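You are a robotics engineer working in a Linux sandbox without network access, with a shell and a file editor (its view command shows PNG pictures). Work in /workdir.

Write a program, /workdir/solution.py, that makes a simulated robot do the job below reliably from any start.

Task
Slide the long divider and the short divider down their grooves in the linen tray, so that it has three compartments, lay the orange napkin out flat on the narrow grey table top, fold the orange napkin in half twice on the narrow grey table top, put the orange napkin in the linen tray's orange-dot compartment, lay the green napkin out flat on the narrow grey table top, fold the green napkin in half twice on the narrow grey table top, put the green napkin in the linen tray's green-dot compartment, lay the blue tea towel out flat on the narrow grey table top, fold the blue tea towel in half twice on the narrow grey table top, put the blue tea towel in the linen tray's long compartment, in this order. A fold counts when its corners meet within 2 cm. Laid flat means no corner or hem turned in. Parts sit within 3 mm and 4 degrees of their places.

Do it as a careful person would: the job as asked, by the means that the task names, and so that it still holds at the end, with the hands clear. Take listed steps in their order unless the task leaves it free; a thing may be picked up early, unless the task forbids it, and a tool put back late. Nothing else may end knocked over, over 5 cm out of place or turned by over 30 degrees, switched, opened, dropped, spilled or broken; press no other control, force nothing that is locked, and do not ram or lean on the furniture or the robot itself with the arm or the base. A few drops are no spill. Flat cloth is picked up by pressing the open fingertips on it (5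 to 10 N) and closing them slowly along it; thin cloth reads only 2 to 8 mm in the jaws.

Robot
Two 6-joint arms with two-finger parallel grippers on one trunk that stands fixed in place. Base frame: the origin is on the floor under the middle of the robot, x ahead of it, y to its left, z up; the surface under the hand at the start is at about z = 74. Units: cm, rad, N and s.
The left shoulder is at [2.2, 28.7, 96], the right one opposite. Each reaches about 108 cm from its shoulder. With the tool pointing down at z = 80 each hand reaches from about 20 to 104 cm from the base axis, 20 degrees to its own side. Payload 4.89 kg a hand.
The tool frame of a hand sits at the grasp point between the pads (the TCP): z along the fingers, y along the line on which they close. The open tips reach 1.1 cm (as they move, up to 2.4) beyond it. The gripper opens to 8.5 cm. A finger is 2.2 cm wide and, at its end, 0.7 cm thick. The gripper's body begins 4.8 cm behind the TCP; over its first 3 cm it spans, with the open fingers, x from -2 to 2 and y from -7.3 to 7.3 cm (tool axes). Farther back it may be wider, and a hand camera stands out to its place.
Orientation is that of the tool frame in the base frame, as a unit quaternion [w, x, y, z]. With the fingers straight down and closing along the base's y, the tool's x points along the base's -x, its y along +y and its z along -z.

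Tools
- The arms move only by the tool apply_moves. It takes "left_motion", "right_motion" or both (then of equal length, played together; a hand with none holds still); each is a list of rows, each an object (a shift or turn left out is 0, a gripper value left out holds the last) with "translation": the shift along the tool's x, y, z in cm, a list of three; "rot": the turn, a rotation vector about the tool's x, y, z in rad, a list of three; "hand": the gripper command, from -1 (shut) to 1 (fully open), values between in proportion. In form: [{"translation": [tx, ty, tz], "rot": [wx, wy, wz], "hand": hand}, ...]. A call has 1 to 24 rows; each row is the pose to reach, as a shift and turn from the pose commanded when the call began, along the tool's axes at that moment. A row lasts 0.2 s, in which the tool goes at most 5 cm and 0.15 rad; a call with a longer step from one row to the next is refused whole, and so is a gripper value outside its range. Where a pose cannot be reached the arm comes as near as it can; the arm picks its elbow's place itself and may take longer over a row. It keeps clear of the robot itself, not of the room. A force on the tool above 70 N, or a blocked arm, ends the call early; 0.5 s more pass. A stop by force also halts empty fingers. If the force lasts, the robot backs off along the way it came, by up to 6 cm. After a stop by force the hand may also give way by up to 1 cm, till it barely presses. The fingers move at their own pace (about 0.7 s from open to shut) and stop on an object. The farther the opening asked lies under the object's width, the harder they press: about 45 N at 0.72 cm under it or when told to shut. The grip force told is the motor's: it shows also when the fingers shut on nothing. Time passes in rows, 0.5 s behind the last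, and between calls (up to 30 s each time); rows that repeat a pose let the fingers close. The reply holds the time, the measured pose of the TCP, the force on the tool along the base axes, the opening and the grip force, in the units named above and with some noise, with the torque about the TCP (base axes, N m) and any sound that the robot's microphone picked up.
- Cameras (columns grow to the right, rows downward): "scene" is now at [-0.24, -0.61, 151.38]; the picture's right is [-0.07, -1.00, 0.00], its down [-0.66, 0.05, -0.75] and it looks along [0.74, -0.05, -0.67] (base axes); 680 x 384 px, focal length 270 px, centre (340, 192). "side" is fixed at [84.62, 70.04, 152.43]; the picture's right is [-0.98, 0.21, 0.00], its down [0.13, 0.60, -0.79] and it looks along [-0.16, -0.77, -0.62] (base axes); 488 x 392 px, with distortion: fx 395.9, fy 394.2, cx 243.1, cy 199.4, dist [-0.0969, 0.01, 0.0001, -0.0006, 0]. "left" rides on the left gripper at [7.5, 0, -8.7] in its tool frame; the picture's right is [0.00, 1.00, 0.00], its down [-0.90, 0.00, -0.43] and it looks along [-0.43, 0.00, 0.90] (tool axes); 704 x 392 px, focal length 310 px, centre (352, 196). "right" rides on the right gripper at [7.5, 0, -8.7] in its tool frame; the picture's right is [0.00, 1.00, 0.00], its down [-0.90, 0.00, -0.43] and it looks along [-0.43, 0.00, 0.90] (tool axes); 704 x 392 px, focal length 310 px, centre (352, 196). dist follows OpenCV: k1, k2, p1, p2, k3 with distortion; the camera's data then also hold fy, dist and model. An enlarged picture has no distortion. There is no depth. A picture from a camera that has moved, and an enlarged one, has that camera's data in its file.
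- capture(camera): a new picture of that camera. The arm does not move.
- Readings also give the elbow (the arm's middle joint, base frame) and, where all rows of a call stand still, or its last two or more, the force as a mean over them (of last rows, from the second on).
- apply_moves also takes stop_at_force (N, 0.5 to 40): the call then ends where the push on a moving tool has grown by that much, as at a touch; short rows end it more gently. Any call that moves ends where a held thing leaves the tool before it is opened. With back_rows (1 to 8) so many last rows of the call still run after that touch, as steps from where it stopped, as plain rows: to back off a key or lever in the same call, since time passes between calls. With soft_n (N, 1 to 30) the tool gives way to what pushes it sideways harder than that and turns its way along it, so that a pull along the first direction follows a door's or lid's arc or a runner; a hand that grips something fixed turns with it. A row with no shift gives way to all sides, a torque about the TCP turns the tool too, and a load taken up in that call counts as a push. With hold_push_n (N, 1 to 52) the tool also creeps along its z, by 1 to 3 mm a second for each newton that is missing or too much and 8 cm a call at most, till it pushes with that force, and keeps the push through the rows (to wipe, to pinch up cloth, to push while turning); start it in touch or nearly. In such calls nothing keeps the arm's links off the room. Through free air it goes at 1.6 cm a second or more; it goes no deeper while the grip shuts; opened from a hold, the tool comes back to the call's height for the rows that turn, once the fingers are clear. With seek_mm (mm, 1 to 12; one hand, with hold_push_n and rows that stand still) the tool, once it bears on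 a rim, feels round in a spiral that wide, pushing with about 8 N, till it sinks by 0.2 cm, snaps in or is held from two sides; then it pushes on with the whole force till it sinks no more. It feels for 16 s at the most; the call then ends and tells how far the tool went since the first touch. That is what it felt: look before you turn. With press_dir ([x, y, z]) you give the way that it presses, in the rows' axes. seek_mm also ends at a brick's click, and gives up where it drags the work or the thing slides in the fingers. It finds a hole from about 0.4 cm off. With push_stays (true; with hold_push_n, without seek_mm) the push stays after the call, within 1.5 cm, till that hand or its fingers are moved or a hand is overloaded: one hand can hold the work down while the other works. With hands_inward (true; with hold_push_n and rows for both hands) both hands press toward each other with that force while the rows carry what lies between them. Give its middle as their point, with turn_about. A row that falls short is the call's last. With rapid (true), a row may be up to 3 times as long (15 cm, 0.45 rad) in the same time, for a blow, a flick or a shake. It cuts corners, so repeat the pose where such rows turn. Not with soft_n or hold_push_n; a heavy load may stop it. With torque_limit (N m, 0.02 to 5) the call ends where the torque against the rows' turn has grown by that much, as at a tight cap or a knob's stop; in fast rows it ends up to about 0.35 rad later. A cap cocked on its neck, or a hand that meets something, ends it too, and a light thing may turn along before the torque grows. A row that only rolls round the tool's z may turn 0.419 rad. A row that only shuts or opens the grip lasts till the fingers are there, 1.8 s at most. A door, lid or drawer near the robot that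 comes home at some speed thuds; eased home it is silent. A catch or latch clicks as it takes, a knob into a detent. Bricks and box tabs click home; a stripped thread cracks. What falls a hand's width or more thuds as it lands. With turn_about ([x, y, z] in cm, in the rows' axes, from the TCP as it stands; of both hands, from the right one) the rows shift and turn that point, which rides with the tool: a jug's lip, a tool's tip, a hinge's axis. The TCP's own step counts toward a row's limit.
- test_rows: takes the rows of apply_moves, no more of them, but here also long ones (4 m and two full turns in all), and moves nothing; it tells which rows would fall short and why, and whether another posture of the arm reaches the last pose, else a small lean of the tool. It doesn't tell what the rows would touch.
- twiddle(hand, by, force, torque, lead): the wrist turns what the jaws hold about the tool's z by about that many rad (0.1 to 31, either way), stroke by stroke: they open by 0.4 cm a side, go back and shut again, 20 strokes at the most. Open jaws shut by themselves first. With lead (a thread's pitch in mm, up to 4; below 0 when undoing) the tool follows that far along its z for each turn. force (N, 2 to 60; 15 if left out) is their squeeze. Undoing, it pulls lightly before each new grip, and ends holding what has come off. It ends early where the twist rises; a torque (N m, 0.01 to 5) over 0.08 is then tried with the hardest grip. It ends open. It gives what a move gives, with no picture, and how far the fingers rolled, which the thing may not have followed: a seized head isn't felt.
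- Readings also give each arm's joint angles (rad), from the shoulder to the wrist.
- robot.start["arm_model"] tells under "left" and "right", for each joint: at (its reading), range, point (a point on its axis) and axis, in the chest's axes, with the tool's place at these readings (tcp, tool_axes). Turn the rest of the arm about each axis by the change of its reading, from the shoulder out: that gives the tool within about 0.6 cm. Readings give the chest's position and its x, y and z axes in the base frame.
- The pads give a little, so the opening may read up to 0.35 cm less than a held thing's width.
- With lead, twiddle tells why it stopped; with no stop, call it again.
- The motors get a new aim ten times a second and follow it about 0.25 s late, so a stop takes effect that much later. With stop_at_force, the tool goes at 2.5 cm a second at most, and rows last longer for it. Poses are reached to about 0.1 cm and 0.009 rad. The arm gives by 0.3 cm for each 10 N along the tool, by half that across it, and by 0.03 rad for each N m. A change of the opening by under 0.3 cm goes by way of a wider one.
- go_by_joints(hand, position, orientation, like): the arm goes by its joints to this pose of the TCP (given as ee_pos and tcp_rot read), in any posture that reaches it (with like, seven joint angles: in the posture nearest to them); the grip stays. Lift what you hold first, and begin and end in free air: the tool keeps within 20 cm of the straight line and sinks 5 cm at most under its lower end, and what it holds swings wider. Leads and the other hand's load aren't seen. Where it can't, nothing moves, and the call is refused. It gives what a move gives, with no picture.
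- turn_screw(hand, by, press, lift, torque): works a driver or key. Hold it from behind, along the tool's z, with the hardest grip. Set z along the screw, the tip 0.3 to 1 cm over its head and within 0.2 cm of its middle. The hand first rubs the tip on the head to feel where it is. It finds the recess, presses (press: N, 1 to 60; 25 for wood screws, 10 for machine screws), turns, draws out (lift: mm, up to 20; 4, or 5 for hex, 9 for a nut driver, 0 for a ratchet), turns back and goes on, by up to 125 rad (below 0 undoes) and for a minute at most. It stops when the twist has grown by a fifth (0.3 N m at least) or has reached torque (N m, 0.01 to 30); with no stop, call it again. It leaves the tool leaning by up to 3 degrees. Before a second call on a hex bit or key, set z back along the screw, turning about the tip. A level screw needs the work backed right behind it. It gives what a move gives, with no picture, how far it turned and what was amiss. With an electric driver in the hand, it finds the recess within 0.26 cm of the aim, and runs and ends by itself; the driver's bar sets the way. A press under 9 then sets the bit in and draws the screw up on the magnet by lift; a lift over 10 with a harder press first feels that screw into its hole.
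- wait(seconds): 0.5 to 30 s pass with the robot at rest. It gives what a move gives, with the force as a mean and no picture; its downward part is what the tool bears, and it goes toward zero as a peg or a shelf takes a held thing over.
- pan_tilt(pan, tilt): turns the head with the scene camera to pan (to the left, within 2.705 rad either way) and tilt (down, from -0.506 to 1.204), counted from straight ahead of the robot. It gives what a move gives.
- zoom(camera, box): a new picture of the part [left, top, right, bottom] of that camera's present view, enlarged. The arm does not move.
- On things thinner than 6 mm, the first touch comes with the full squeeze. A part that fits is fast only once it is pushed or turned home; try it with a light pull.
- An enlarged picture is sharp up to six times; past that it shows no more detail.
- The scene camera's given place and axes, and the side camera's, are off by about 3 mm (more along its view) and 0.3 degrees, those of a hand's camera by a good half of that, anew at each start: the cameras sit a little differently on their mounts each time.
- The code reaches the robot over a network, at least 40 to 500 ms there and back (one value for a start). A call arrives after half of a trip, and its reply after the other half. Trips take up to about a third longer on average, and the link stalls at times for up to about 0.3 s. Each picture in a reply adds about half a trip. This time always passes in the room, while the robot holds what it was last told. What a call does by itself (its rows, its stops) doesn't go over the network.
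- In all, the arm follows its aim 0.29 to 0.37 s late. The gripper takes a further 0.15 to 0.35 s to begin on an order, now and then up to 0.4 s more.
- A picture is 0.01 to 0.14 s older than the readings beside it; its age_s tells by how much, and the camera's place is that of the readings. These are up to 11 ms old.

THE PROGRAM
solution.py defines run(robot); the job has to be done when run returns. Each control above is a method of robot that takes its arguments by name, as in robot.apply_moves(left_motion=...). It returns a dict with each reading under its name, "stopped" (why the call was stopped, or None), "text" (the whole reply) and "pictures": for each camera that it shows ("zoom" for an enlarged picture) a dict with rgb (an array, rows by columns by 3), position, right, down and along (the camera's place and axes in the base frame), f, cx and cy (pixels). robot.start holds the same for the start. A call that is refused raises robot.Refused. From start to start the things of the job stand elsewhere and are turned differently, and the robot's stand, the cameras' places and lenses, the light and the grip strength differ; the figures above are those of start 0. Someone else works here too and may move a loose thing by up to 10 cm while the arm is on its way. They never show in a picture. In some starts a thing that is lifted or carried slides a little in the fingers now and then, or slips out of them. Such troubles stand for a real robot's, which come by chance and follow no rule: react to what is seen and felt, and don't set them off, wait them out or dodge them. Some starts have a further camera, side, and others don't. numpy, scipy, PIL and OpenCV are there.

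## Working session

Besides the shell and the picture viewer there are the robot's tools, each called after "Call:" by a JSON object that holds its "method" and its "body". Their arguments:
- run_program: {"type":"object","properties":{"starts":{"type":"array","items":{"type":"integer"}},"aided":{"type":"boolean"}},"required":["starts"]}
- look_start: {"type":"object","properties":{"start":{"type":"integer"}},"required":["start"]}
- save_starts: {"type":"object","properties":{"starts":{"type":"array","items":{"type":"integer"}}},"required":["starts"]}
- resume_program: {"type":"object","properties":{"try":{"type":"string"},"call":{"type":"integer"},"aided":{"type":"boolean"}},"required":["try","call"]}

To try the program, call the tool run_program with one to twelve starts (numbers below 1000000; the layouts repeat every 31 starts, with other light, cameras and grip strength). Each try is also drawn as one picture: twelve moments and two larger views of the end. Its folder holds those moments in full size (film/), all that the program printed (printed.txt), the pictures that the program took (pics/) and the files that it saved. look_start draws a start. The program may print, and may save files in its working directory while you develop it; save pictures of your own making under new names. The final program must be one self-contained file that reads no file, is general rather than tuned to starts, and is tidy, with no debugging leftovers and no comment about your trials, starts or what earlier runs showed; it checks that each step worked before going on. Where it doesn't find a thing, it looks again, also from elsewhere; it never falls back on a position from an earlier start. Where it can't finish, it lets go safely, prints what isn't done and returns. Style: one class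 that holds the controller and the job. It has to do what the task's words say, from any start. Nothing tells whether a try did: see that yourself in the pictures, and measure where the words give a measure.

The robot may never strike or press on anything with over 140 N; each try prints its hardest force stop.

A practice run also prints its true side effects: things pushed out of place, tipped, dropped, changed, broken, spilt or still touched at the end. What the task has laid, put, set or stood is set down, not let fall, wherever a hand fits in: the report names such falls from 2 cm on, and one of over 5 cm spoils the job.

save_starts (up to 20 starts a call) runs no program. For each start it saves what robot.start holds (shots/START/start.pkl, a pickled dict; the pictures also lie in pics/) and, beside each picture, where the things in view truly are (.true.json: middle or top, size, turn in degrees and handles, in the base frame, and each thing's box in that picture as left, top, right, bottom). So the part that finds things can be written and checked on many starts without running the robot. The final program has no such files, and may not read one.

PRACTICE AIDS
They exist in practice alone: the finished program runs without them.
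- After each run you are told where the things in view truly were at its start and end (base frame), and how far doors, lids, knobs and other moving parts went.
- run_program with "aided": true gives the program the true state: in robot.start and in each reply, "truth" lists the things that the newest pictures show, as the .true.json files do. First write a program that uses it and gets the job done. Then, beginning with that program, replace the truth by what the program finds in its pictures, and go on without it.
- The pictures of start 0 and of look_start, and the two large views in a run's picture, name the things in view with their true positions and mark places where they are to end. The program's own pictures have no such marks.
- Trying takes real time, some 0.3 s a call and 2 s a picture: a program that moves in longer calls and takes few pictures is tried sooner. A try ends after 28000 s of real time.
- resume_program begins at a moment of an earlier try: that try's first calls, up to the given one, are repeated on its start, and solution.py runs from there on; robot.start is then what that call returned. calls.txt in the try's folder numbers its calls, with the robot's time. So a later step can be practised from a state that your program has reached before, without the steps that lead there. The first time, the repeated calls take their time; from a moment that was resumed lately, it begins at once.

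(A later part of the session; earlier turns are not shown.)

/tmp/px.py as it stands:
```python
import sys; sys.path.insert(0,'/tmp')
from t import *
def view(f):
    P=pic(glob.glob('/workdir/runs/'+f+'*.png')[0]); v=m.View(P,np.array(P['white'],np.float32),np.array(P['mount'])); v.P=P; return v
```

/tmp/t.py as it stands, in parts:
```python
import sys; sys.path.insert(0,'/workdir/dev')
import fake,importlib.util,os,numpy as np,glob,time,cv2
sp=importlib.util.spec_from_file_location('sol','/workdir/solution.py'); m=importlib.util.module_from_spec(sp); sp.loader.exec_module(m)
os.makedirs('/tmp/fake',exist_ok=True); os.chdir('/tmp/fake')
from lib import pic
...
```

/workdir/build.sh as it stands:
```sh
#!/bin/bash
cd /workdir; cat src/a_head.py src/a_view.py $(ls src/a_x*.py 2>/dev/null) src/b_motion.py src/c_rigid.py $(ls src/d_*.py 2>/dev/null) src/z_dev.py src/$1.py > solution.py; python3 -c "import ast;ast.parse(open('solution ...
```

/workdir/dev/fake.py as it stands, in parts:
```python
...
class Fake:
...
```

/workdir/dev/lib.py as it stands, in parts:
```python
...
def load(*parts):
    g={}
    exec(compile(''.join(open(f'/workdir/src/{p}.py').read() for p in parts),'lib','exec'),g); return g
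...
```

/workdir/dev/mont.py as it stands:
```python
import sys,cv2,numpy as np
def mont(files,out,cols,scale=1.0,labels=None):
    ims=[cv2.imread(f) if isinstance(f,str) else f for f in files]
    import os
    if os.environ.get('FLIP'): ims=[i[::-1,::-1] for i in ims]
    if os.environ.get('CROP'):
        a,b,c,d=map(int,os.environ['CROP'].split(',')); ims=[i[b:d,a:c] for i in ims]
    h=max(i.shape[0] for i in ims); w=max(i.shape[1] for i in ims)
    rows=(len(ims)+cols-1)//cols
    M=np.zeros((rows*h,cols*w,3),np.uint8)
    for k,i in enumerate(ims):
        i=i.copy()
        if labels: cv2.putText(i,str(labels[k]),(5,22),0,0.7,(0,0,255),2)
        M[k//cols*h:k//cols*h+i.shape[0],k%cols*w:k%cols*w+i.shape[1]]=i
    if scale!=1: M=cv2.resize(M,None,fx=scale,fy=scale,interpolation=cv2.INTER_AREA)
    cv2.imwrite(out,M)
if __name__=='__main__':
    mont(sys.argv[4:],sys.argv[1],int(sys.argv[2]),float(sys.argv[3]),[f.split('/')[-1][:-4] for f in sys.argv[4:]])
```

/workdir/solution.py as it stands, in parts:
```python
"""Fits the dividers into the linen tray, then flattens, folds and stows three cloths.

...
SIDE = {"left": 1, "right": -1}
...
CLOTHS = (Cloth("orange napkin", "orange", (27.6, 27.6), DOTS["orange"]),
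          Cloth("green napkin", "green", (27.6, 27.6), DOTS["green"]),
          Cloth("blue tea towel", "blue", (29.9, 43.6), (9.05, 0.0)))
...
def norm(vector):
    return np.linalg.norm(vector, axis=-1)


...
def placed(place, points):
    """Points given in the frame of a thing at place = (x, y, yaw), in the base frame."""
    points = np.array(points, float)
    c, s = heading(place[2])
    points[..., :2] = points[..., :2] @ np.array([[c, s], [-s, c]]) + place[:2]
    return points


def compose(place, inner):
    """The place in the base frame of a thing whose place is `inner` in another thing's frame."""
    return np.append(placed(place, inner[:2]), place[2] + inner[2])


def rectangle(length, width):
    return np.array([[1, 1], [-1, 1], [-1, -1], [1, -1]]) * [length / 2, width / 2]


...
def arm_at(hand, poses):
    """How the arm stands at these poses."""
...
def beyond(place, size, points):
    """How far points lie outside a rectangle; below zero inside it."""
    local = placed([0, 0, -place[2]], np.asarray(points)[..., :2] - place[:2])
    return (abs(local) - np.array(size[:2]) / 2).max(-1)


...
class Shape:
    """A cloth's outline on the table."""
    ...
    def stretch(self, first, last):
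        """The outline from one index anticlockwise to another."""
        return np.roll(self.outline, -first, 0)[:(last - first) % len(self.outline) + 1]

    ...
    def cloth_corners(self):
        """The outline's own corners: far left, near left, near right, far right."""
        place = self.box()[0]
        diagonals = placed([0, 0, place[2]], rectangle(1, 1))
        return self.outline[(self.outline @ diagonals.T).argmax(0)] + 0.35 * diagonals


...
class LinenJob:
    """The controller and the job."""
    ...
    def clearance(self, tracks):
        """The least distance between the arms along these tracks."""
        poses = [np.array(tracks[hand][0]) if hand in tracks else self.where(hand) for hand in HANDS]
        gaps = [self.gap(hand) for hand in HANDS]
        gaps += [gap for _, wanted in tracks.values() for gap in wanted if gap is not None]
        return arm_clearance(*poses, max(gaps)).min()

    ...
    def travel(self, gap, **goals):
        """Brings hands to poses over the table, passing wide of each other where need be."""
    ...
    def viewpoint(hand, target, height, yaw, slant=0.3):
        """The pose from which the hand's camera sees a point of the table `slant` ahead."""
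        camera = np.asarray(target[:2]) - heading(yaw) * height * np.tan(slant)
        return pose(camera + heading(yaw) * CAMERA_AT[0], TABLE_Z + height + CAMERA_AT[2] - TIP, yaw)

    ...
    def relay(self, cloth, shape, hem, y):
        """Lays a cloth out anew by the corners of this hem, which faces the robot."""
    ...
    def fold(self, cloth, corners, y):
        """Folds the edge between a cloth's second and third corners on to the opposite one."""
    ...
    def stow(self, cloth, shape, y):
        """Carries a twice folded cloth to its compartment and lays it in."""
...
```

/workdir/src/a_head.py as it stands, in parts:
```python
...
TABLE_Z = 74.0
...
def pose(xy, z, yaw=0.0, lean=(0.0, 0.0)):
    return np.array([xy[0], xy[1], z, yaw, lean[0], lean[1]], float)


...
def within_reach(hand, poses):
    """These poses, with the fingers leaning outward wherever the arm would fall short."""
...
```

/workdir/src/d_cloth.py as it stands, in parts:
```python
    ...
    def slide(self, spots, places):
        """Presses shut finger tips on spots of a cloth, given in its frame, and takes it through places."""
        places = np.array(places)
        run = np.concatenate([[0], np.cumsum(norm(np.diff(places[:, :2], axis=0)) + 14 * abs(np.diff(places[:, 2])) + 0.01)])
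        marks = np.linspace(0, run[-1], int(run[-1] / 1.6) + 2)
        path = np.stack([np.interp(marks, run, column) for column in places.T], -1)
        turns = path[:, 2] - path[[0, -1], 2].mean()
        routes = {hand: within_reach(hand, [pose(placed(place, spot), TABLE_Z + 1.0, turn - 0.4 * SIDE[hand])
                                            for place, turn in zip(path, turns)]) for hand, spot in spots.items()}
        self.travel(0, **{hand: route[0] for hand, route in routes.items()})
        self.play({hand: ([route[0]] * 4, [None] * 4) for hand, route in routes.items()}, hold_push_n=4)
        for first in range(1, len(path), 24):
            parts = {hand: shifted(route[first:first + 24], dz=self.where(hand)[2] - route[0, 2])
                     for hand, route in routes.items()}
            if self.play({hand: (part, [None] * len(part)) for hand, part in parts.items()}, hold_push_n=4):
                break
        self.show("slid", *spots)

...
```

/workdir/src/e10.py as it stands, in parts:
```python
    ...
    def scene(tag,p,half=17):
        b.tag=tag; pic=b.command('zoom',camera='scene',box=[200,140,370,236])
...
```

```bash
cd /workdir; mkdir -p /tmp/fake; cp /tmp/t.py dev/t.py; cp /tmp/px.py dev/px.py 2>/dev/null; ./build.sh e16; cat > dev/smoke.py <<'EOF'
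import sys; sys.path.insert(0,'/workdir/dev')
import fake,importlib.util,os,numpy as np,glob,time,cv2,json,traceback
sp=importlib.util.spec_from_file_location('sol','/workdir/solution.py'); m=importlib.util.module_from_spec(sp); sp.loader.exec_module(m)
os.makedirs('/tmp/fake',exist_ok=True); os.chdir('/tmp/fake')
class S(m.Dev):
    def command(self,name,**kw):
        r=m.LinenJob.command(self,name,**kw); return r
    def draw(self,*a): pass
    def inspect(self,*a): pass
    def peek(self,*a): pass
    def zoom_at(self,*a): pass
    def locate_tray(self,v): return True
    def corners(self,n): return 0
    def look(self,h): return None
    def look_ahead(self): return None
    def view_cloth(self,cloth,y):
        y=np.clip(y,-25,15)
        self.travel(m.OPEN, **{hand: self.viewpoint(hand, (79, y + 13 * m.SIDE[hand]), 47, 0, 0.4) for hand in m.HANDS})
        return self.shape()
    def shape(self):
        m.colour_map=lambda *a:(m.beyond(self.place,self.size,m.MAP)<0).astype(np.float32)
        return m.Shape([],'x')
    def slide(self,spots,places):
        super().slide(spots,places)
        a,b=np.array(places[0],float),np.array(places[-1],float)
        loc=np.append(m.placed([0,0,-a[2]],self.place[:2]-a[:2]),self.place[2]-a[2])
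        self.place=m.compose(b,loc)
        q=round(self.place[2]/(np.pi/2)); self.place[2]-=q*np.pi/2; self.size=np.roll(self.size,q)
    def let_go(self,depth,th):
        super().let_go(depth,th)
        if self.folding:
            self.place=self.place+[self.size[0]/4,0,0]; self.size=self.size*[0.5,1]
    def play(self,tracks,**o):
        c=self.clearance(tracks); self.minc=min(self.minc,c)
        for h,(p,g) in tracks.items():
            a=m.arm_at(h,np.array(p)); self.maxroll=max(self.maxroll,abs(a.roll).max()); self.maxs=max(self.maxs,a.stretch.max())
            self.lean=max(self.lean,m.norm(np.array(p)[:,4:]).max())
        return super().play(tracks,**o)
    def rep(self,tag):
        print('   %-8s t %5.1f clear %.1f roll %.2f stretch %.1f'%(tag,self.readings['clock'],self.minc,self.maxroll,self.maxs),np.round(self.place,1),self.size); self.minc=99; self.maxroll=self.maxs=self.lean=0
m.find_corner=lambda *a:None
m.hanging_length=lambda *a:None
for k in map(int,sys.argv[1:]):
  for cloth in m.CLOTHS[::2]:
    f=fake.Fake(k); b=S(f); b.minc=99; b.maxroll=b.maxs=b.lean=0; b.folding=False
    t=b.T['linen tray']; b.tray=np.array([*t['centre'][:2],np.radians(t['turn_deg'] if 'turn_deg' in t else t['turn'])])
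    edge=m.placed(b.tray,m.rectangle(*m.TRAY_SIZE))[:,1].max()
    g=b.corners and np.array(b.T['green napkin']['corners'])[:,1]
    left={'orange':g.min(),'green':g.max()-13,'blue':g.max()+4}[cloth.colour]
    y=(edge+left)/2
    print(k,cloth.name,'edge %.1f left %.1f y %.1f'%(edge,left,y),np.round(b.tray,2))
    try:
        b.place=np.array([64+cloth.size[0]/2,y+1,0.1]); b.size=np.array(cloth.size)
        sh=b.view_cloth(cloth,y)
        b.relay(cloth,sh,sh.cloth_corners()[1:3],y); b.rep('relay')
        b.place=np.array([63.5+cloth.size[0]/2,y,0.0]); sh=b.view_cloth(cloth,y); b.folding=True
        sh=b.fold(cloth,sh.cloth_corners(),y); b.rep('fold1')
        y=min(left-max(cloth.size)/2-4,0) if cloth.colour!='blue' else left-25
        sh=b.fold(cloth,np.roll(sh.cloth_corners(),1 if y<0 else -1,0),y); b.rep('fold2')
        b.stow(cloth,sh,y); b.rep('stow')
    except Exception: traceback.print_exc()
EOF
python3 -c "
import json,glob
for f in glob.glob('/workdir/shots/0/pics/*scene.true.json'):
    for t in json.load(open(f))['things']: print(t)
"; python3 dev/smoke.py 0 1
```

```text
{'name': 'linen tray', 'centre': [81.7, -57.0, 76.5], 'size': [38.0, 36.8, 5.0], 'yaw': -89.0, 'tilt': 0, 'foot_top_z': [74.0, 79.0], 'box': [405, 158, 535, 230]}
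{'name': 'long divider', 'centre': [66.7, -13.8, 76.9], 'size': [1.2, 35.0, 4.8], 'yaw': 1.0, 'tilt': 0, 'foot_top_z': [74.5, 79.3], 'box': [316, 212, 411, 228]}
{'name': 'short divider', 'centre': [70.4, -13.7, 76.9], 'size': [0.6, 17.3, 4.8], 'yaw': 1.0, 'tilt': 0, 'foot_top_z': [74.5, 79.3], 'box': [340, 207, 386, 217]}
{'name': 'orange napkin', 'centre': [85.6, -17.9, 76.0], 'corners': [[91.8, -8.8, 74.6], [79.3, -14.9, 74.1], [78.8, -23.3, 74.8], [93.7, -21.4, 74.7]], 'top_z': 79.4, 'box': [344, 177, 385, 206]}
{'name': 'narrow grey table top', 'top': [83.3, -27.0, 74.0], 'size': [132.0, 44.6], 'yaw': -90.0}
{'name': "linen tray's orange-dot compartment", 'top': [90.5, -47.4, 74.6], 'size': [17.5, 17.3], 'yaw': -89.0}
{'name': 'green napkin', 'centre': [74.5, 22.8, 75.8], 'corners': [[78.6, 34.3, 74.1], [64.0, 24.1, 74.1], [72.0, 11.4, 74.1], [84.4, 20.6, 74.1]], 'top_z': 80.1, 'box': [240, 195, 297, 237]}
{'name': "linen tray's green-dot compartment", 'top': [72.6, -47.7, 74.6], 'size': [17.5, 17.3], 'yaw': -89.0}
{'name': 'blue tea towel', 'centre': [88.2, 5.3, 76.0], 'corners': [[78.4, 12.4, 74.9], [78.5, 0.8, 77.1], [96.5, -3.5, 74.1], [93.7, 11.6, 74.8]], 'top_z': 79.9, 'box': [290, 168, 333, 209]}
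{'name': "linen tray's long compartment", 'top': [81.9, -66.1, 74.6], 'size': [18.3, 35.2], 'yaw': -89.0}
{'name': 'divider stand', 'centre': [68.7, -13.7, 74.8], 'size': [5.4, 15.0, 1.7], 'yaw': 1.0, 'tilt': 0, 'foot_top_z': [74.0, 75.7], 'box': [344, 222, 384, 229]}Traceback (most recent call last):
  File "/workdir/dev/smoke.py", line 46, in <module>
    t=b.T['linen tray']; b.tray=np.array([*t['centre'][:2],np.radians(t['turn_deg'] if 'turn_deg' in t else t['turn'])])
                                                                                                            ~^^^^^^^^
KeyError: 'turn'
```

```bash
cd /workdir; sed -i "s/t\['turn_deg'\] if 'turn_deg' in t else t\['turn'\]/t['yaw']/" dev/smoke.py; python3 dev/smoke.py 0 1
```

```text
0 orange napkin edge -37.7 left 11.4 y -13.1 [ 81.7  -57.    -1.55]
   relay    t  32.6 clear 8.9 roll 1.57 stretch 79.5 [ 72.2 -13.2  -0. ] [27.6 27.6]
   fold1    t  67.2 clear 8.9 roll 1.57 stretch 79.5 [ 79.2 -13.1  -0. ] [13.8 27.6]
   fold2    t 105.2 clear -3.5 roll 1.41 stretch 78.8 [79.  -6.4 -0. ] [13.8 13.8]
   stow     t 148.2 clear 11.1 roll 1.83 stretch 79.5 [65.3 -6.3 -0. ] [13.8 13.8]
0 blue tea towel edge -37.7 left 38.3 y 0.3 [ 81.7  -57.    -1.55]
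   relay    t  35.0 clear 11.1 roll 1.52 stretch 79.5 [73.4  0.3 -0. ] [29.9 43.6]
   fold1    t  69.8 clear 11.1 roll 1.51 stretch 79.5 [80.7  0.3 -0. ] [14.95 43.6 ]
   fold2    t 108.0 clear 0.7 roll 1.49 stretch 79.5 [91.1 13.2 -0. ] [21.8  14.95]
   stow     t 154.6 clear 11.1 roll 2.17 stretch 79.5 [69.4 13.4  0. ] [21.8  14.95]
1 orange napkin edge -41.8 left 11.4 y -15.2 [ 83.5  -62.6    1.68]
   relay    t  33.8 clear 9.1 roll 1.61 stretch 79.6 [ 72.2 -15.1  -0. ] [27.6 27.6]
   fold1    t  68.4 clear 8.9 roll 1.62 stretch 79.5 [ 79.2 -15.2  -0. ] [13.8 27.6]
   fold2    t 106.6 clear -3.4 roll 1.41 stretch 78.9 [79.1 -6.4 -0. ] [13.8 13.8]
   stow     t 150.6 clear 11.1 roll 2.34 stretch 71.7 [65.3 -6.3 -0. ] [13.8 13.8]
1 blue tea towel edge -41.8 left 38.3 y -1.7 [ 83.5  -62.6    1.68]
   relay    t  36.6 clear 11.1 roll 1.53 stretch 79.4 [73.3 -1.7  0. ] [29.9 43.6]
   fold1    t  71.4 clear 11.1 roll 1.53 stretch 79.5 [80.7 -1.7 -0. ] [14.95 43.6 ]
   fold2    t 110.4 clear 0.7 roll 1.49 stretch 79.5 [90.9 13.2 -0. ] [21.8  14.95]
   stow     t 156.0 clear 11.1 roll 2.10 stretch 79.5 [69.3 13.4  0. ] [21.8  14.95]
```

```bash
cd /workdir; sed -i "s/        c=self.clearance(tracks); self.minc=min(self.minc,c)/        c=self.clearance(tracks); self.minc=min(self.minc,c)\n        if c<1: print('      close %.1f'%c,[(f.name,f.lineno) for f in traceback.extract_stack()[-5:-1]],{h:np.round(p[-1],1) for h,(p,g) in tracks.items()})/" dev/smoke.py; python3 dev/smoke.py 0
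```

```text
0 orange napkin edge -37.7 left 11.4 y -13.1 [ 81.7  -57.    -1.55]
   relay    t  32.6 clear 8.9 roll 1.57 stretch 79.5 [ 72.2 -13.2  -0. ] [27.6 27.6]
   fold1    t  67.2 clear 8.9 roll 1.57 stretch 79.5 [ 79.2 -13.1  -0. ] [13.8 27.6]
      close -3.5 [('fold', 1264), ('bring_forward', 1072), ('slide', 24), ('slide', 1037)] {'left': array([63.1, -6.4, 75. ,  0.4,  0. ,  0. ]), 'right': array([81.1, -6.4, 75. ,  1.2,  0. ,  0. ])}
      close -3.5 [('bring_forward', 1073), ('view_cloth', 18), ('travel', 695), ('move', 677)] {'left': array([ 66.6,   6.6, 109.9,   0. ,   0. ,   0. ]), 'right': array([ 66.6, -19.4, 109.9,   0. ,   0. ,   0. ])}
   fold2    t 105.2 clear -3.5 roll 1.41 stretch 78.8 [79.  -6.4 -0. ] [13.8 13.8]
   stow     t 148.2 clear 11.1 roll 1.83 stretch 79.5 [65.3 -6.3 -0. ] [13.8 13.8]
0 blue tea towel edge -37.7 left 38.3 y 0.3 [ 81.7  -57.    -1.55]
   relay    t  35.0 clear 11.1 roll 1.52 stretch 79.5 [73.4  0.3 -0. ] [29.9 43.6]
   fold1    t  69.8 clear 11.1 roll 1.51 stretch 79.5 [80.7  0.3 -0. ] [14.95 43.6 ]
      close 0.7 [('bring_forward', 1073), ('view_cloth', 18), ('travel', 695), ('move', 677)] {'left': array([ 66.6,  26.3, 109.9,   0. ,   0. ,   0. ]), 'right': array([ 66.6,   0.3, 109.9,   0. ,   0. ,   0. ])}
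   fold2    t 108.0 clear 0.7 roll 1.49 stretch 79.5 [91.1 13.2 -0. ] [21.8  14.95]
   stow     t 154.6 clear 11.1 roll 2.17 stretch 79.5 [69.4 13.4  0. ] [21.8  14.95]
```

```bash
cd /workdir; python3 - <<'EOF'
import re
p='src/d_cloth.py'; s=open(p).read()
s=s.replace("""        routes = {hand: within_reach(hand, [pose(placed(place, spot), TABLE_Z + 1.0, turn - 0.4 * SIDE[hand])
                                            for place, turn in zip(path, turns)]) for hand, spot in spots.items()}""",
"""        lean = 0.25 * (np.ptp(turns) > 0.7)
        routes = {hand: within_reach(hand, [pose(placed(place, spot), TABLE_Z + 1.0, turn - 0.4 * SIDE[hand], (0, -lean * SIDE[hand]))
                                            for place, turn in zip(path, turns)]) for hand, spot in spots.items()}""")
open(p,'w').write(s)
EOF
./build.sh e16; python3 dev/smoke.py 0 2 3 4 8 12 14 16 24 6 11 2>&1 | grep -v "relay\|fold1"
```

```text
0 orange napkin edge -37.7 left 11.4 y -13.1 [ 81.7  -57.    -1.55]
   fold2    t 102.8 clear 3.1 roll 1.41 stretch 78.8 [79.  -6.4 -0. ] [13.8 13.8]
   stow     t 145.8 clear 11.1 roll 1.83 stretch 79.5 [65.3 -6.3 -0. ] [13.8 13.8]
0 blue tea towel edge -37.7 left 38.3 y 0.3 [ 81.7  -57.    -1.55]
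   fold2    t 108.0 clear 6.8 roll 1.49 stretch 79.5 [91.1 13.2 -0. ] [21.8  14.95]
   stow     t 154.6 clear 11.1 roll 2.17 stretch 79.5 [69.4 13.4  0. ] [21.8  14.95]
2 orange napkin edge -38.8 left 11.4 y -13.7 [ 82.7  -57.8   -1.57]
   fold2    t 102.8 clear 3.2 roll 1.40 stretch 79.0 [79.1 -6.4 -0. ] [13.8 13.8]
   stow     t 145.8 clear 11.1 roll 1.82 stretch 79.5 [65.4 -6.3 -0. ] [13.8 13.8]
2 blue tea towel edge -38.8 left 38.3 y -0.2 [ 82.7  -57.8   -1.57]
   fold2    t 108.0 clear 6.8 roll 1.49 stretch 79.5 [91.1 13.2 -0. ] [21.8  14.95]
   stow     t 154.4 clear 11.1 roll 2.15 stretch 79.5 [69.4 13.4  0. ] [21.8  14.95]
3 orange napkin edge -40.8 left 11.4 y -14.7 [ 82.7  -62.4    1.41]
   fold2    t 103.2 clear 3.2 roll 1.41 stretch 78.8 [79.1 -6.4 -0. ] [13.8 13.8]
   stow     t 146.8 clear 11.1 roll 2.05 stretch 71.5 [65.3 -6.3 -0. ] [13.8 13.8]
3 blue tea towel edge -40.8 left 38.3 y -1.2 [ 82.7  -62.4    1.41]
   fold2    t 108.2 clear 6.8 roll 1.49 stretch 79.5 [90.9 13.2 -0. ] [21.8  14.95]
   stow     t 153.6 clear 11.1 roll 1.77 stretch 79.5 [69.2 13.4  0. ] [21.8  14.95]
4 orange napkin edge -38.3 left 11.4 y -13.4 [ 81.3  -57.6   -1.55]
   fold2    t 102.6 clear 3.2 roll 1.41 stretch 78.9 [79.1 -6.4 -0. ] [13.8 13.8]
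   stow     t 145.6 clear 11.1 roll 1.84 stretch 79.5 [65.4 -6.3 -0. ] [13.8 13.8]
4 blue tea towel edge -38.3 left 38.3 y 0.0 [ 81.3  -57.6   -1.55]
   fold2    t 108.2 clear 6.8 roll 1.49 stretch 79.5 [91.1 13.2 -0. ] [21.8  14.95]
   stow     t 154.6 clear 11.1 roll 2.18 stretch 79.5 [69.3 13.4  0. ] [21.8  14.95]
8 orange napkin edge -38.8 left 11.4 y -13.7 [ 81.3  -58.1   -1.59]
   fold2    t 102.8 clear 3.2 roll 1.41 stretch 78.9 [79.1 -6.4 -0. ] [13.8 13.8]
   stow     t 145.6 clear 11.1 roll 1.81 stretch 79.6 [65.4 -6.3 -0. ] [13.8 13.8]
8 blue tea towel edge -38.8 left 38.3 y -0.2 [ 81.3  -58.1   -1.59]
   fold2    t 108.0 clear 6.8 roll 1.49 stretch 79.5 [91.1 13.2 -0. ] [21.8  14.95]
   stow     t 154.2 clear 11.1 roll 2.15 stretch 79.5 [69.3 13.4  0. ] [21.8  14.95]
12 orange napkin edge -50.1 left 1.4 y -24.3 [ 84.5 -72.   -1.4]
   fold2    t 103.0 clear 3.2 roll 1.53 stretch 79.4 [ 79.1 -16.4  -0. ] [13.8 13.8]
   stow     t 147.6 clear 11.1 roll 2.17 stretch 79.5 [ 65.3 -16.3  -0. ] [13.8 13.8]
12 blue tea towel edge -50.1 left 28.3 y -10.9 [ 84.5 -72.   -1.4]
   fold2    t 108.4 clear 6.7 roll 1.37 stretch 79.5 [91.   3.2 -0. ] [21.8  14.95]
   stow     t 155.6 clear 11.1 roll 2.48 stretch 79.5 [69.2  3.4  0. ] [21.8  14.95]
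14 orange napkin edge -39.9 left 11.4 y -14.3 [ 83.1  -60.2   -3.04]
   fold2    t 102.6 clear 3.2 roll 1.41 stretch 78.8 [79.1 -6.4 -0. ] [13.8 13.8]
   stow     t 146.6 clear 11.1 roll 2.16 stretch 79.5 [65.4 -6.3 -0. ] [13.8 13.8]
14 blue tea towel edge -39.9 left 38.3 y -0.8 [ 83.1  -60.2   -3.04]
   fold2    t 108.2 clear 6.8 roll 1.49 stretch 79.5 [91.  13.2 -0. ] [21.8  14.95]
   stow     t 153.0 clear 11.1 roll 1.10 stretch 79.5 [69.3 13.4  0. ] [21.8  14.95]
16 orange napkin edge -38.9 left 11.4 y -13.7 [ 82.5  -59.1   -1.64]
   fold2    t 103.0 clear 3.1 roll 1.41 stretch 78.8 [79.  -6.4 -0. ] [13.8 13.8]
   stow     t 146.0 clear 11.1 roll 1.77 stretch 79.5 [65.3 -6.3 -0. ] [13.8 13.8]
16 blue tea towel edge -38.9 left 38.3 y -0.3 [ 82.5  -59.1   -1.64]
   fold2    t 108.4 clear 6.8 roll 1.49 stretch 79.5 [91.1 13.2 -0. ] [21.8  14.95]
   stow     t 154.8 clear 11.1 roll 2.09 stretch 79.5 [69.3 13.4  0. ] [21.8  14.95]
24 orange napkin edge -53.8 left 1.4 y -26.2 [ 80.9  -72.8   -1.57]
   fold2    t 104.2 clear 3.2 roll 1.52 stretch 79.5 [ 79.1 -16.4  -0. ] [13.8 13.8]
   stow     t 148.4 clear 11.1 roll 2.01 stretch 79.5 [ 65.4 -16.3  -0. ] [13.8 13.8]
24 blue tea towel edge -53.8 left 28.3 y -12.7 [ 80.9  -72.8   -1.57]
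   fold2    t 110.8 clear 6.7 roll 1.37 stretch 79.5 [91.1  3.2 -0. ] [21.8  14.95]
   stow     t 157.6 clear 11.1 roll 2.34 stretch 79.5 [69.4  3.4  0. ] [21.8  14.95]
6 orange napkin edge -42.3 left 6.4 y -17.9 [ 84.8  -63.9   -1.73]
   fold2    t 102.8 clear 3.2 roll 1.46 stretch 78.6 [ 79.1 -11.4  -0. ] [13.8 13.8]
   stow     t 146.4 clear 11.1 roll 1.73 stretch 79.5 [ 65.3 -11.3  -0. ] [13.8 13.8]
6 blue tea towel edge -42.3 left 33.3 y -4.5 [ 84.8  -63.9   -1.73]
   fold2    t 107.8 clear 6.7 roll 1.43 stretch 79.5 [90.9  8.2 -0. ] [21.8  14.95]
   stow     t 154.0 clear 11.1 roll 2.03 stretch 79.5 [69.2  8.4  0. ] [21.8  14.95]
11 orange napkin edge -46.0 left 6.4 y -19.8 [ 83.8 -66.3  -0.1]
   fold2    t 102.8 clear 3.2 roll 1.46 stretch 78.7 [ 79.1 -11.4  -0. ] [13.8 13.8]
   stow     t 146.2 clear 11.1 roll 1.90 stretch 73.7 [ 65.3 -11.3  -0. ] [13.8 13.8]
11 blue tea towel edge -46.0 left 33.3 y -6.4 [ 83.8 -66.3  -0.1]
   fold2    t 109.0 clear 6.7 roll 1.43 stretch 79.6 [91.   8.2 -0. ] [21.8  14.95]
   stow     t 154.0 clear 11.1 roll 1.20 stretch 79.5 [69.3  8.4  0. ] [21.8  14.95]
```

Call:
{"method": "run_program", "body": {"starts": [0,1,2,3,4,8,12,14,16,24,6,11], "aided": true}}

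```text
start 0: the program ran to its end; ended at 378 s after 219 calls; force stops 0; side effects: none; picture: runs/026_start0/film.png
truly, at the start (base frame, cm): linen tray middle [81.7, -57.0, 76.5], turned -89.0 degrees; long divider middle [66.7, -13.8, 76.9], turned 1.0 degrees; short divider middle [70.4, -13.7, 76.9], turned 1.0 degrees; orange napkin middle [85.6, -17.9, 76.0]; narrow grey table top top [83.3, -27.0, 74.0], turned -90.0 degrees; linen tray's orange-dot compartment top [90.5, -47.4, 74.6], turned -89.0 degrees; green napkin middle [74.5, 22.8, 75.8]; linen tray's green-dot compartment top [72.6, -47.7, 74.6], turned -89.0 degrees; blue tea towel middle [88.2, 5.3, 76.0]; linen tray's long compartment top [81.9, -66.1, 74.6], turned -89.0 degrees; divider stand middle [68.7, -13.7, 74.8], turned 1.0 degrees
truly, at the end (base frame, cm): linen tray middle [81.7, -57.0, 76.5], turned -89.0 degrees; long divider middle [81.7, -56.3, 77.0], turned -89.0 degrees; short divider middle [81.6, -47.5, 77.0], turned -179.0 degrees; orange napkin middle [76.4, -12.8, 74.2]; narrow grey table top top [83.3, -27.0, 74.0], turned -90.0 degrees; linen tray's orange-dot compartment top [90.5, -47.4, 74.6], turned -89.0 degrees; green napkin middle [74.5, 22.8, 75.8]; linen tray's green-dot compartment top [72.6, -47.7, 74.6], turned -89.0 degrees; blue tea towel middle [95.7, 27.5, 75.9]; linen tray's long compartment top [81.9, -66.1, 74.6], turned -89.0 degrees

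start 1: the program ran to its end; ended at 323 s after 183 calls; force stops 2, the hardest at 75 N; side effects: blue towel is still touched; picture: runs/026_start1/film.png
truly, at the start (base frame, cm): linen tray middle [83.5, -62.6, 76.5], turned 96.0 degrees; long divider middle [67.0, -8.7, 76.9], turned -1.0 degrees; short divider middle [70.7, -8.8, 76.9], turned -1.0 degrees; orange napkin middle [81.4, -20.6, 75.9]; narrow grey table top top [83.3, -27.0, 74.0], turned -90.0 degrees; linen tray's orange-dot compartment top [75.5, -72.9, 74.6], turned 96.0 degrees; green napkin middle [74.5, 22.8, 75.8]; linen tray's green-dot compartment top [93.3, -71.1, 74.6], turned 96.0 degrees; blue tea towel middle [88.2, 5.3, 76.0]; linen tray's long compartment top [82.6, -53.6, 74.6], turned 96.0 degrees; divider stand middle [69.0, -8.8, 74.8], turned -1.0 degrees; door middle [5.0, -97.2, 99.9], turned to 0.0 degrees (shut 0.0, open 100.0)
truly, at the end (base frame, cm): linen tray middle [83.5, -62.6, 76.5], turned 96.0 degrees; long divider middle [83.6, -63.3, 77.0], turned 96.0 degrees; short divider middle [84.4, -71.9, 77.0], turned -174.0 degrees; orange napkin middle [74.2, -72.4, 77.2]; narrow grey table top top [83.3, -27.0, 74.0], turned -90.0 degrees; linen tray's orange-dot compartment top [75.5, -72.9, 74.6], turned 96.0 degrees; green napkin middle [93.6, -71.0, 77.0]; linen tray's green-dot compartment top [93.3, -71.1, 74.6], turned 96.0 degrees; blue tea towel middle [73.5, -2.1, 74.1]; linen tray's long compartment top [82.6, -53.6, 74.6], turned 96.0 degrees; divider stand middle [82.7, -54.5, 75.4], turned -83.0 degrees
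truly, parts that move: door turns from 0 (shut) to 100 (open) degrees: 0 at the start, 0 to 0 on the way, 0 at the end

start 2: the program ran to its end; ended at 292 s after 159 calls; force stops 0; side effects: none; picture: runs/026_start2/film.png
truly, at the start (base frame, cm): linen tray middle [82.7, -57.8, 76.5], turned -90.0 degrees; long divider middle [64.6, -12.7, 76.9], turned 1.0 degrees; short divider middle [68.3, -12.6, 76.9], turned 1.0 degrees; orange napkin middle [83.9, -18.2, 75.7]; narrow grey table top top [83.3, -27.0, 74.0], turned -90.0 degrees; linen tray's orange-dot compartment top [91.6, -48.3, 74.6], turned -90.0 degrees; green napkin middle [74.5, 22.8, 75.8]; linen tray's green-dot compartment top [73.7, -48.4, 74.6], turned -90.0 degrees; blue tea towel middle [88.2, 5.3, 76.0]; linen tray's long compartment top [82.7, -66.8, 74.6], turned -90.0 degrees; divider stand middle [66.6, -12.7, 74.8], turned 1.0 degrees
truly, at the end (base frame, cm): linen tray middle [82.7, -57.8, 76.5], turned -90.0 degrees; long divider middle [82.6, -57.1, 77.0], turned -90.0 degrees; short divider middle [82.6, -48.2, 77.0], turned -180.0 degrees; orange napkin middle [72.8, -13.5, 74.1]; narrow grey table top top [83.3, -27.0, 74.0], turned -90.0 degrees; linen tray's orange-dot compartment top [91.6, -48.3, 74.6], turned -90.0 degrees; green napkin middle [74.5, 22.8, 75.7]; linen tray's green-dot compartment top [73.7, -48.4, 74.6], turned -90.0 degrees; blue tea towel middle [93.9, 27.3, 76.2]; linen tray's long compartment top [82.7, -66.8, 74.6], turned -90.0 degrees

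start 3: the program ran to its end; ended at 86 s after 49 calls; force stops 0; side effects: none; picture: runs/026_start3/film.png
truly, at the start (base frame, cm): linen tray middle [82.7, -62.4, 76.5], turned 81.0 degrees; long divider middle [70.4, -7.8, 76.9], turned -5.0 degrees; short divider middle [74.1, -8.1, 76.9], turned -5.0 degrees; orange napkin middle [82.8, -18.2, 76.0]; narrow grey table top top [83.3, -27.0, 74.0], turned -90.0 degrees; linen tray's orange-dot compartment top [72.4, -70.3, 74.6], turned 81.0 degrees; green napkin middle [74.5, 22.8, 75.8]; linen tray's green-dot compartment top [90.1, -73.1, 74.6], turned 81.0 degrees; blue tea towel middle [88.2, 5.3, 76.0]; linen tray's long compartment top [84.1, -53.4, 74.6], turned 81.0 degrees; divider stand middle [72.4, -8.0, 74.8], turned -5.0 degrees
truly, at the end (base frame, cm): linen tray middle [82.7, -62.4, 76.5], turned 81.0 degrees; long divider middle [82.7, -63.0, 77.0], turned 81.0 degrees; short divider middle [80.0, -51.8, 74.9], turned 149.0 degrees; orange napkin middle [82.8, -18.2, 76.0]; narrow grey table top top [83.3, -27.0, 74.0], turned -90.0 degrees; linen tray's orange-dot compartment top [72.4, -70.3, 74.6], turned 81.0 degrees; green napkin middle [74.5, 22.8, 75.8]; linen tray's green-dot compartment top [90.1, -73.1, 74.6], turned 81.0 degrees; blue tea towel middle [88.2, 5.3, 76.0]; linen tray's long compartment top [84.1, -53.4, 74.6], turned 81.0 degrees

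start 4: the program ran to its end; ended at 321 s after 175 calls; force stops 0; side effects: blue towel on the floor; picture: runs/026_start4/film.png
truly, at the start (base frame, cm): linen tray middle [81.3, -57.6, 76.5], turned -89.0 degrees; long divider middle [66.3, -10.3, 76.9], turned -13.0 degrees; short divider middle [69.9, -11.1, 76.9], turned -13.0 degrees; orange napkin middle [87.8, -17.8, 76.0]; narrow grey table top top [83.3, -27.0, 74.0], turned -90.0 degrees; linen tray's orange-dot compartment top [90.1, -48.0, 74.6], turned -89.0 degrees; green napkin middle [74.5, 22.8, 75.8]; linen tray's green-dot compartment top [72.2, -48.2, 74.6], turned -89.0 degrees; blue tea towel middle [88.2, 5.3, 76.0]; linen tray's long compartment top [81.4, -66.6, 74.6], turned -89.0 degrees; divider stand middle [68.3, -10.7, 74.8], turned -13.0 degrees
truly, at the end (base frame, cm): linen tray middle [81.3, -57.6, 76.5], turned -89.0 degrees; long divider middle [81.3, -56.9, 77.0], turned -89.0 degrees; short divider middle [81.2, -48.0, 77.0], turned -179.0 degrees; orange napkin middle [88.4, -47.5, 76.9]; narrow grey table top top [83.3, -27.0, 74.0], turned -90.0 degrees; linen tray's orange-dot compartment top [90.1, -48.0, 74.6], turned -89.0 degrees; green napkin middle [79.9, -5.0, 74.1]; linen tray's green-dot compartment top [72.2, -48.2, 74.6], turned -89.0 degrees; blue tea towel middle [54.8, 2.2, 1.3]; linen tray's long compartment top [81.4, -66.6, 74.6], turned -89.0 degrees

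start 8: the program ran to its end; ended at 380 s after 189 calls; force stops 0; side effects: none; picture: runs/026_start8/film.png
truly, at the start (base frame, cm): linen tray middle [81.3, -58.1, 76.5], turned -91.0 degrees; long divider middle [67.2, -8.1, 76.9], turned 15.0 degrees; short divider middle [70.8, -7.2, 76.9], turned 15.0 degrees; orange napkin middle [87.3, -16.0, 76.0]; narrow grey table top top [83.3, -27.0, 74.0], turned -90.0 degrees; linen tray's orange-dot compartment top [90.4, -48.8, 74.6], turned -91.0 degrees; green napkin middle [74.5, 22.8, 75.8]; linen tray's green-dot compartment top [72.5, -48.6, 74.6], turned -91.0 degrees; blue tea towel middle [88.2, 5.3, 76.0]; linen tray's long compartment top [81.2, -67.2, 74.6], turned -91.0 degrees; divider stand middle [69.1, -7.6, 74.8], turned 15.0 degrees
truly, at the end (base frame, cm): linen tray middle [81.3, -58.1, 76.5], turned -91.0 degrees; long divider middle [81.3, -57.4, 77.0], turned -91.0 degrees; short divider middle [81.4, -48.6, 77.0], turned 179.0 degrees; orange napkin middle [89.9, -50.4, 77.0]; narrow grey table top top [83.3, -27.0, 74.0], turned -90.0 degrees; linen tray's orange-dot compartment top [90.4, -48.8, 74.6], turned -91.0 degrees; green napkin middle [72.9, -48.5, 77.6]; linen tray's green-dot compartment top [72.5, -48.6, 74.6], turned -91.0 degrees; blue tea towel middle [75.0, -0.5, 74.2]; linen tray's long compartment top [81.2, -67.2, 74.6], turned -91.0 degrees

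start 12: the program ran to its end; ended at 315 s after 139 calls; force stops 1, the hardest at 70 N; side effects: long divider is still touched; picture: runs/026_start12/film.png
truly, at the start (base frame, cm): linen tray middle [84.5, -72.0, 76.5], turned -80.0 degrees; long divider middle [67.1, -21.0, 76.9], turned -5.0 degrees; short divider middle [70.8, -21.4, 76.9], turned -5.0 degrees; orange napkin middle [89.3, -28.2, 75.9]; narrow grey table top top [83.3, -37.0, 74.0], turned -90.0 degrees; linen tray's orange-dot compartment top [91.7, -61.1, 74.6], turned -80.0 degrees; green napkin middle [74.5, 12.8, 75.8]; linen tray's green-dot compartment top [74.1, -64.2, 74.6], turned -80.0 degrees; blue tea towel middle [88.2, -4.7, 76.0]; linen tray's long compartment top [86.1, -80.9, 74.6], turned -80.0 degrees; divider stand middle [69.1, -21.2, 74.8], turned -5.0 degrees
truly, at the end (base frame, cm): linen tray middle [84.5, -72.0, 76.5], turned -80.0 degrees; long divider middle [84.5, -71.2, 77.0], turned -80.0 degrees; short divider middle [83.0, -62.7, 77.0], turned -170.0 degrees; orange napkin middle [89.3, -28.2, 75.9]; narrow grey table top top [83.3, -37.0, 74.0], turned -90.0 degrees; linen tray's orange-dot compartment top [91.7, -61.1, 74.6], turned -80.0 degrees; green napkin middle [74.5, 12.8, 75.8]; linen tray's green-dot compartment top [74.1, -64.2, 74.6], turned -80.0 degrees; blue tea towel middle [93.6, 19.1, 76.3]; linen tray's long compartment top [86.1, -80.9, 74.6], turned -80.0 degrees; divider stand middle [87.0, -77.7, 75.4], turned -84.0 degrees

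start 14: the program ran to its end; ended at 139 s after 83 calls; force stops 0; side effects: none; picture: runs/026_start14/film.png
truly, at the start (base frame, cm): linen tray middle [83.1, -60.2, 76.5], turned -174.0 degrees; long divider middle [66.5, -19.1, 76.9], turned -7.0 degrees; short divider middle [70.2, -19.6, 76.9], turned -7.0 degrees; orange napkin middle [82.4, -20.7, 75.9]; narrow grey table top top [83.3, -27.0, 74.0], turned -90.0 degrees; linen tray's orange-dot compartment top [93.4, -68.1, 74.6], turned -174.0 degrees; green napkin middle [74.5, 22.8, 75.8]; linen tray's green-dot compartment top [91.7, -50.3, 74.6], turned -174.0 degrees; blue tea towel middle [88.2, 5.3, 76.0]; linen tray's long compartment top [74.1, -61.1, 74.6], turned -174.0 degrees; divider stand middle [68.5, -19.4, 74.8], turned -7.0 degrees
truly, at the end (base frame, cm): linen tray middle [83.1, -60.2, 76.5], turned -174.0 degrees; long divider middle [83.8, -60.2, 77.0], turned -174.0 degrees; short divider middle [92.6, -59.3, 77.0], turned -84.0 degrees; orange napkin middle [82.0, -21.4, 75.5]; narrow grey table top top [83.3, -27.0, 74.0], turned -90.0 degrees; linen tray's orange-dot compartment top [93.4, -68.1, 74.6], turned -174.0 degrees; green napkin middle [74.5, 22.8, 75.8]; linen tray's green-dot compartment top [91.7, -50.3, 74.6], turned -174.0 degrees; blue tea towel middle [88.2, 5.3, 76.0]; linen tray's long compartment top [74.1, -61.1, 74.6], turned -174.0 degrees; divider stand middle [70.7, -28.7, 75.0], turned -34.0 degrees

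start 16: the program ran to its end; ended at 396 s after 190 calls; force stops 0; side effects: none; picture: runs/026_start16/film.png
truly, at the start (base frame, cm): linen tray middle [82.5, -59.1, 76.5], turned -94.0 degrees; long divider middle [66.5, -14.3, 76.9], turned -2.0 degrees; short divider middle [70.2, -14.4, 76.9], turned -2.0 degrees; orange napkin middle [83.2, -17.8, 75.9]; narrow grey table top top [83.3, -27.0, 74.0], turned -90.0 degrees; linen tray's orange-dot compartment top [92.0, -50.2, 74.6], turned -94.0 degrees; green napkin middle [74.5, 22.8, 75.8]; linen tray's green-dot compartment top [74.1, -49.1, 74.6], turned -94.0 degrees; blue tea towel middle [88.2, 5.3, 76.0]; linen tray's long compartment top [81.9, -68.1, 74.6], turned -94.0 degrees; divider stand middle [68.5, -14.3, 74.8], turned -2.0 degrees
truly, at the end (base frame, cm): linen tray middle [82.5, -59.1, 76.5], turned -94.0 degrees; long divider middle [82.5, -58.4, 77.0], turned -94.0 degrees; short divider middle [83.1, -49.7, 77.0], turned 176.0 degrees; orange napkin middle [90.3, -50.8, 76.6]; narrow grey table top top [83.3, -27.0, 74.0], turned -90.0 degrees; linen tray's orange-dot compartment top [92.0, -50.2, 74.6], turned -94.0 degrees; green napkin middle [80.2, -9.2, 74.2]; linen tray's green-dot compartment top [74.1, -49.1, 74.6], turned -94.0 degrees; blue tea towel middle [94.2, 27.0, 76.0]; linen tray's long compartment top [81.9, -68.1, 74.6], turned -94.0 degrees

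start 24: the program ran to its end; ended at 369 s after 221 calls; force stops 0; side effects: none; picture: runs/026_start24/film.png
truly, at the start (base frame, cm): linen tray middle [80.9, -72.8, 76.5], turned -90.0 degrees; long divider middle [64.1, -32.9, 76.9], turned 0.0 degrees; short divider middle [67.8, -33.0, 76.9], turned 0.0 degrees; orange napkin middle [86.5, -28.1, 76.0]; narrow grey table top top [83.3, -37.0, 74.0], turned -90.0 degrees; linen tray's orange-dot compartment top [89.7, -63.3, 74.6], turned -90.0 degrees; green napkin middle [74.5, 12.8, 75.8]; linen tray's green-dot compartment top [71.8, -63.5, 74.6], turned -90.0 degrees; blue tea towel middle [88.2, -4.7, 76.0]; linen tray's long compartment top [80.9, -81.9, 74.6], turned -90.0 degrees; door middle [5.0, -107.2, 99.9], turned to 0.0 degrees (shut 0.0, open 100.0)
truly, at the end (base frame, cm): linen tray middle [80.9, -72.8, 76.5], turned -90.0 degrees; long divider middle [80.9, -72.1, 77.0], turned -90.0 degrees; short divider middle [80.8, -63.4, 77.0], turned 1.0 degrees; orange napkin middle [88.5, -64.3, 76.8]; narrow grey table top top [83.3, -37.0, 74.0], turned -90.0 degrees; linen tray's orange-dot compartment top [89.7, -63.3, 74.6], turned -90.0 degrees; green napkin middle [80.5, -22.1, 74.2]; linen tray's green-dot compartment top [71.8, -63.5, 74.6], turned -90.0 degrees; blue tea towel middle [93.6, 17.6, 76.0]; linen tray's long compartment top [80.9, -81.9, 74.6], turned -90.0 degrees
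truly, parts that move: door turns from 0 (shut) to 100 (open) degrees: 0 at the start, 0 to 0 on the way, 0 at the end

start 6: the program ran to its end; ended at 42 s after 19 calls; force stops 0; side effects: none; picture: runs/026_start6/film.png
truly, at the start (base frame, cm): linen tray middle [84.8, -63.9, 76.5], turned -99.0 degrees; long divider middle [70.0, -11.7, 76.9], turned 8.0 degrees; short divider middle [73.6, -11.2, 76.9], turned 8.0 degrees; orange napkin middle [83.1, -22.5, 75.9]; narrow grey table top top [83.3, -32.0, 74.0], turned -90.0 degrees; linen tray's orange-dot compartment top [95.2, -56.0, 74.6], turned -99.0 degrees; green napkin middle [74.5, 17.8, 75.8]; linen tray's green-dot compartment top [77.5, -53.1, 74.6], turned -99.0 degrees; blue tea towel middle [88.2, 0.3, 76.0]; linen tray's long compartment top [83.3, -72.8, 74.6], turned -99.0 degrees; divider stand middle [71.9, -11.4, 74.8], turned 8.0 degrees
truly, at the end (base frame, cm): linen tray middle [84.8, -63.9, 76.5], turned -99.0 degrees; long divider middle [69.8, -11.3, 76.9], turned 8.0 degrees; short divider middle [73.6, -11.2, 76.9], turned 8.0 degrees; orange napkin middle [83.1, -22.5, 75.9]; narrow grey table top top [83.3, -32.0, 74.0], turned -90.0 degrees; linen tray's orange-dot compartment top [95.2, -56.0, 74.6], turned -99.0 degrees; green napkin middle [74.5, 17.8, 75.8]; linen tray's green-dot compartment top [77.5, -53.1, 74.6], turned -99.0 degrees; blue tea towel middle [88.2, 0.3, 76.0]; linen tray's long compartment top [83.3, -72.8, 74.6], turned -99.0 degrees; divider stand middle [71.9, -11.4, 74.8], turned 8.0 degrees

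start 11: the program ran to its end; ended at 269 s after 157 calls; force stops 0; side effects: orange napkin is still touched; picture: runs/026_start11/film.png
truly, at the start (base frame, cm): linen tray middle [83.8, -66.3, 76.5], turned -6.0 degrees; long divider middle [65.1, -16.9, 76.9], turned -2.0 degrees; short divider middle [68.8, -17.1, 76.9], turned -2.0 degrees; orange napkin middle [90.2, -26.9, 76.0]; narrow grey table top top [83.3, -32.0, 74.0], turned -90.0 degrees; linen tray's orange-dot compartment top [75.3, -56.4, 74.6], turned -6.0 degrees; green napkin middle [74.5, 17.8, 75.8]; linen tray's green-dot compartment top [73.4, -74.2, 74.6], turned -6.0 degrees; blue tea towel middle [88.2, 0.3, 76.0]; linen tray's long compartment top [92.8, -67.3, 74.6], turned -6.0 degrees; divider stand middle [67.1, -17.0, 74.8], turned -2.0 degrees
truly, at the end (base frame, cm): linen tray middle [83.8, -66.3, 76.5], turned -6.0 degrees; long divider middle [83.1, -66.1, 77.0], turned -6.0 degrees; short divider middle [74.3, -65.2, 77.0], turned -96.0 degrees; orange napkin middle [72.5, -19.2, 74.1]; narrow grey table top top [83.3, -32.0, 74.0], turned -90.0 degrees; linen tray's orange-dot compartment top [75.3, -56.4, 74.6], turned -6.0 degrees; green napkin middle [74.5, 17.8, 75.8]; linen tray's green-dot compartment top [73.4, -74.2, 74.6], turned -6.0 degrees; blue tea towel middle [94.9, 21.7, 75.9]; linen tray's long compartment top [92.8, -67.3, 74.6], turned -6.0 degrees
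```

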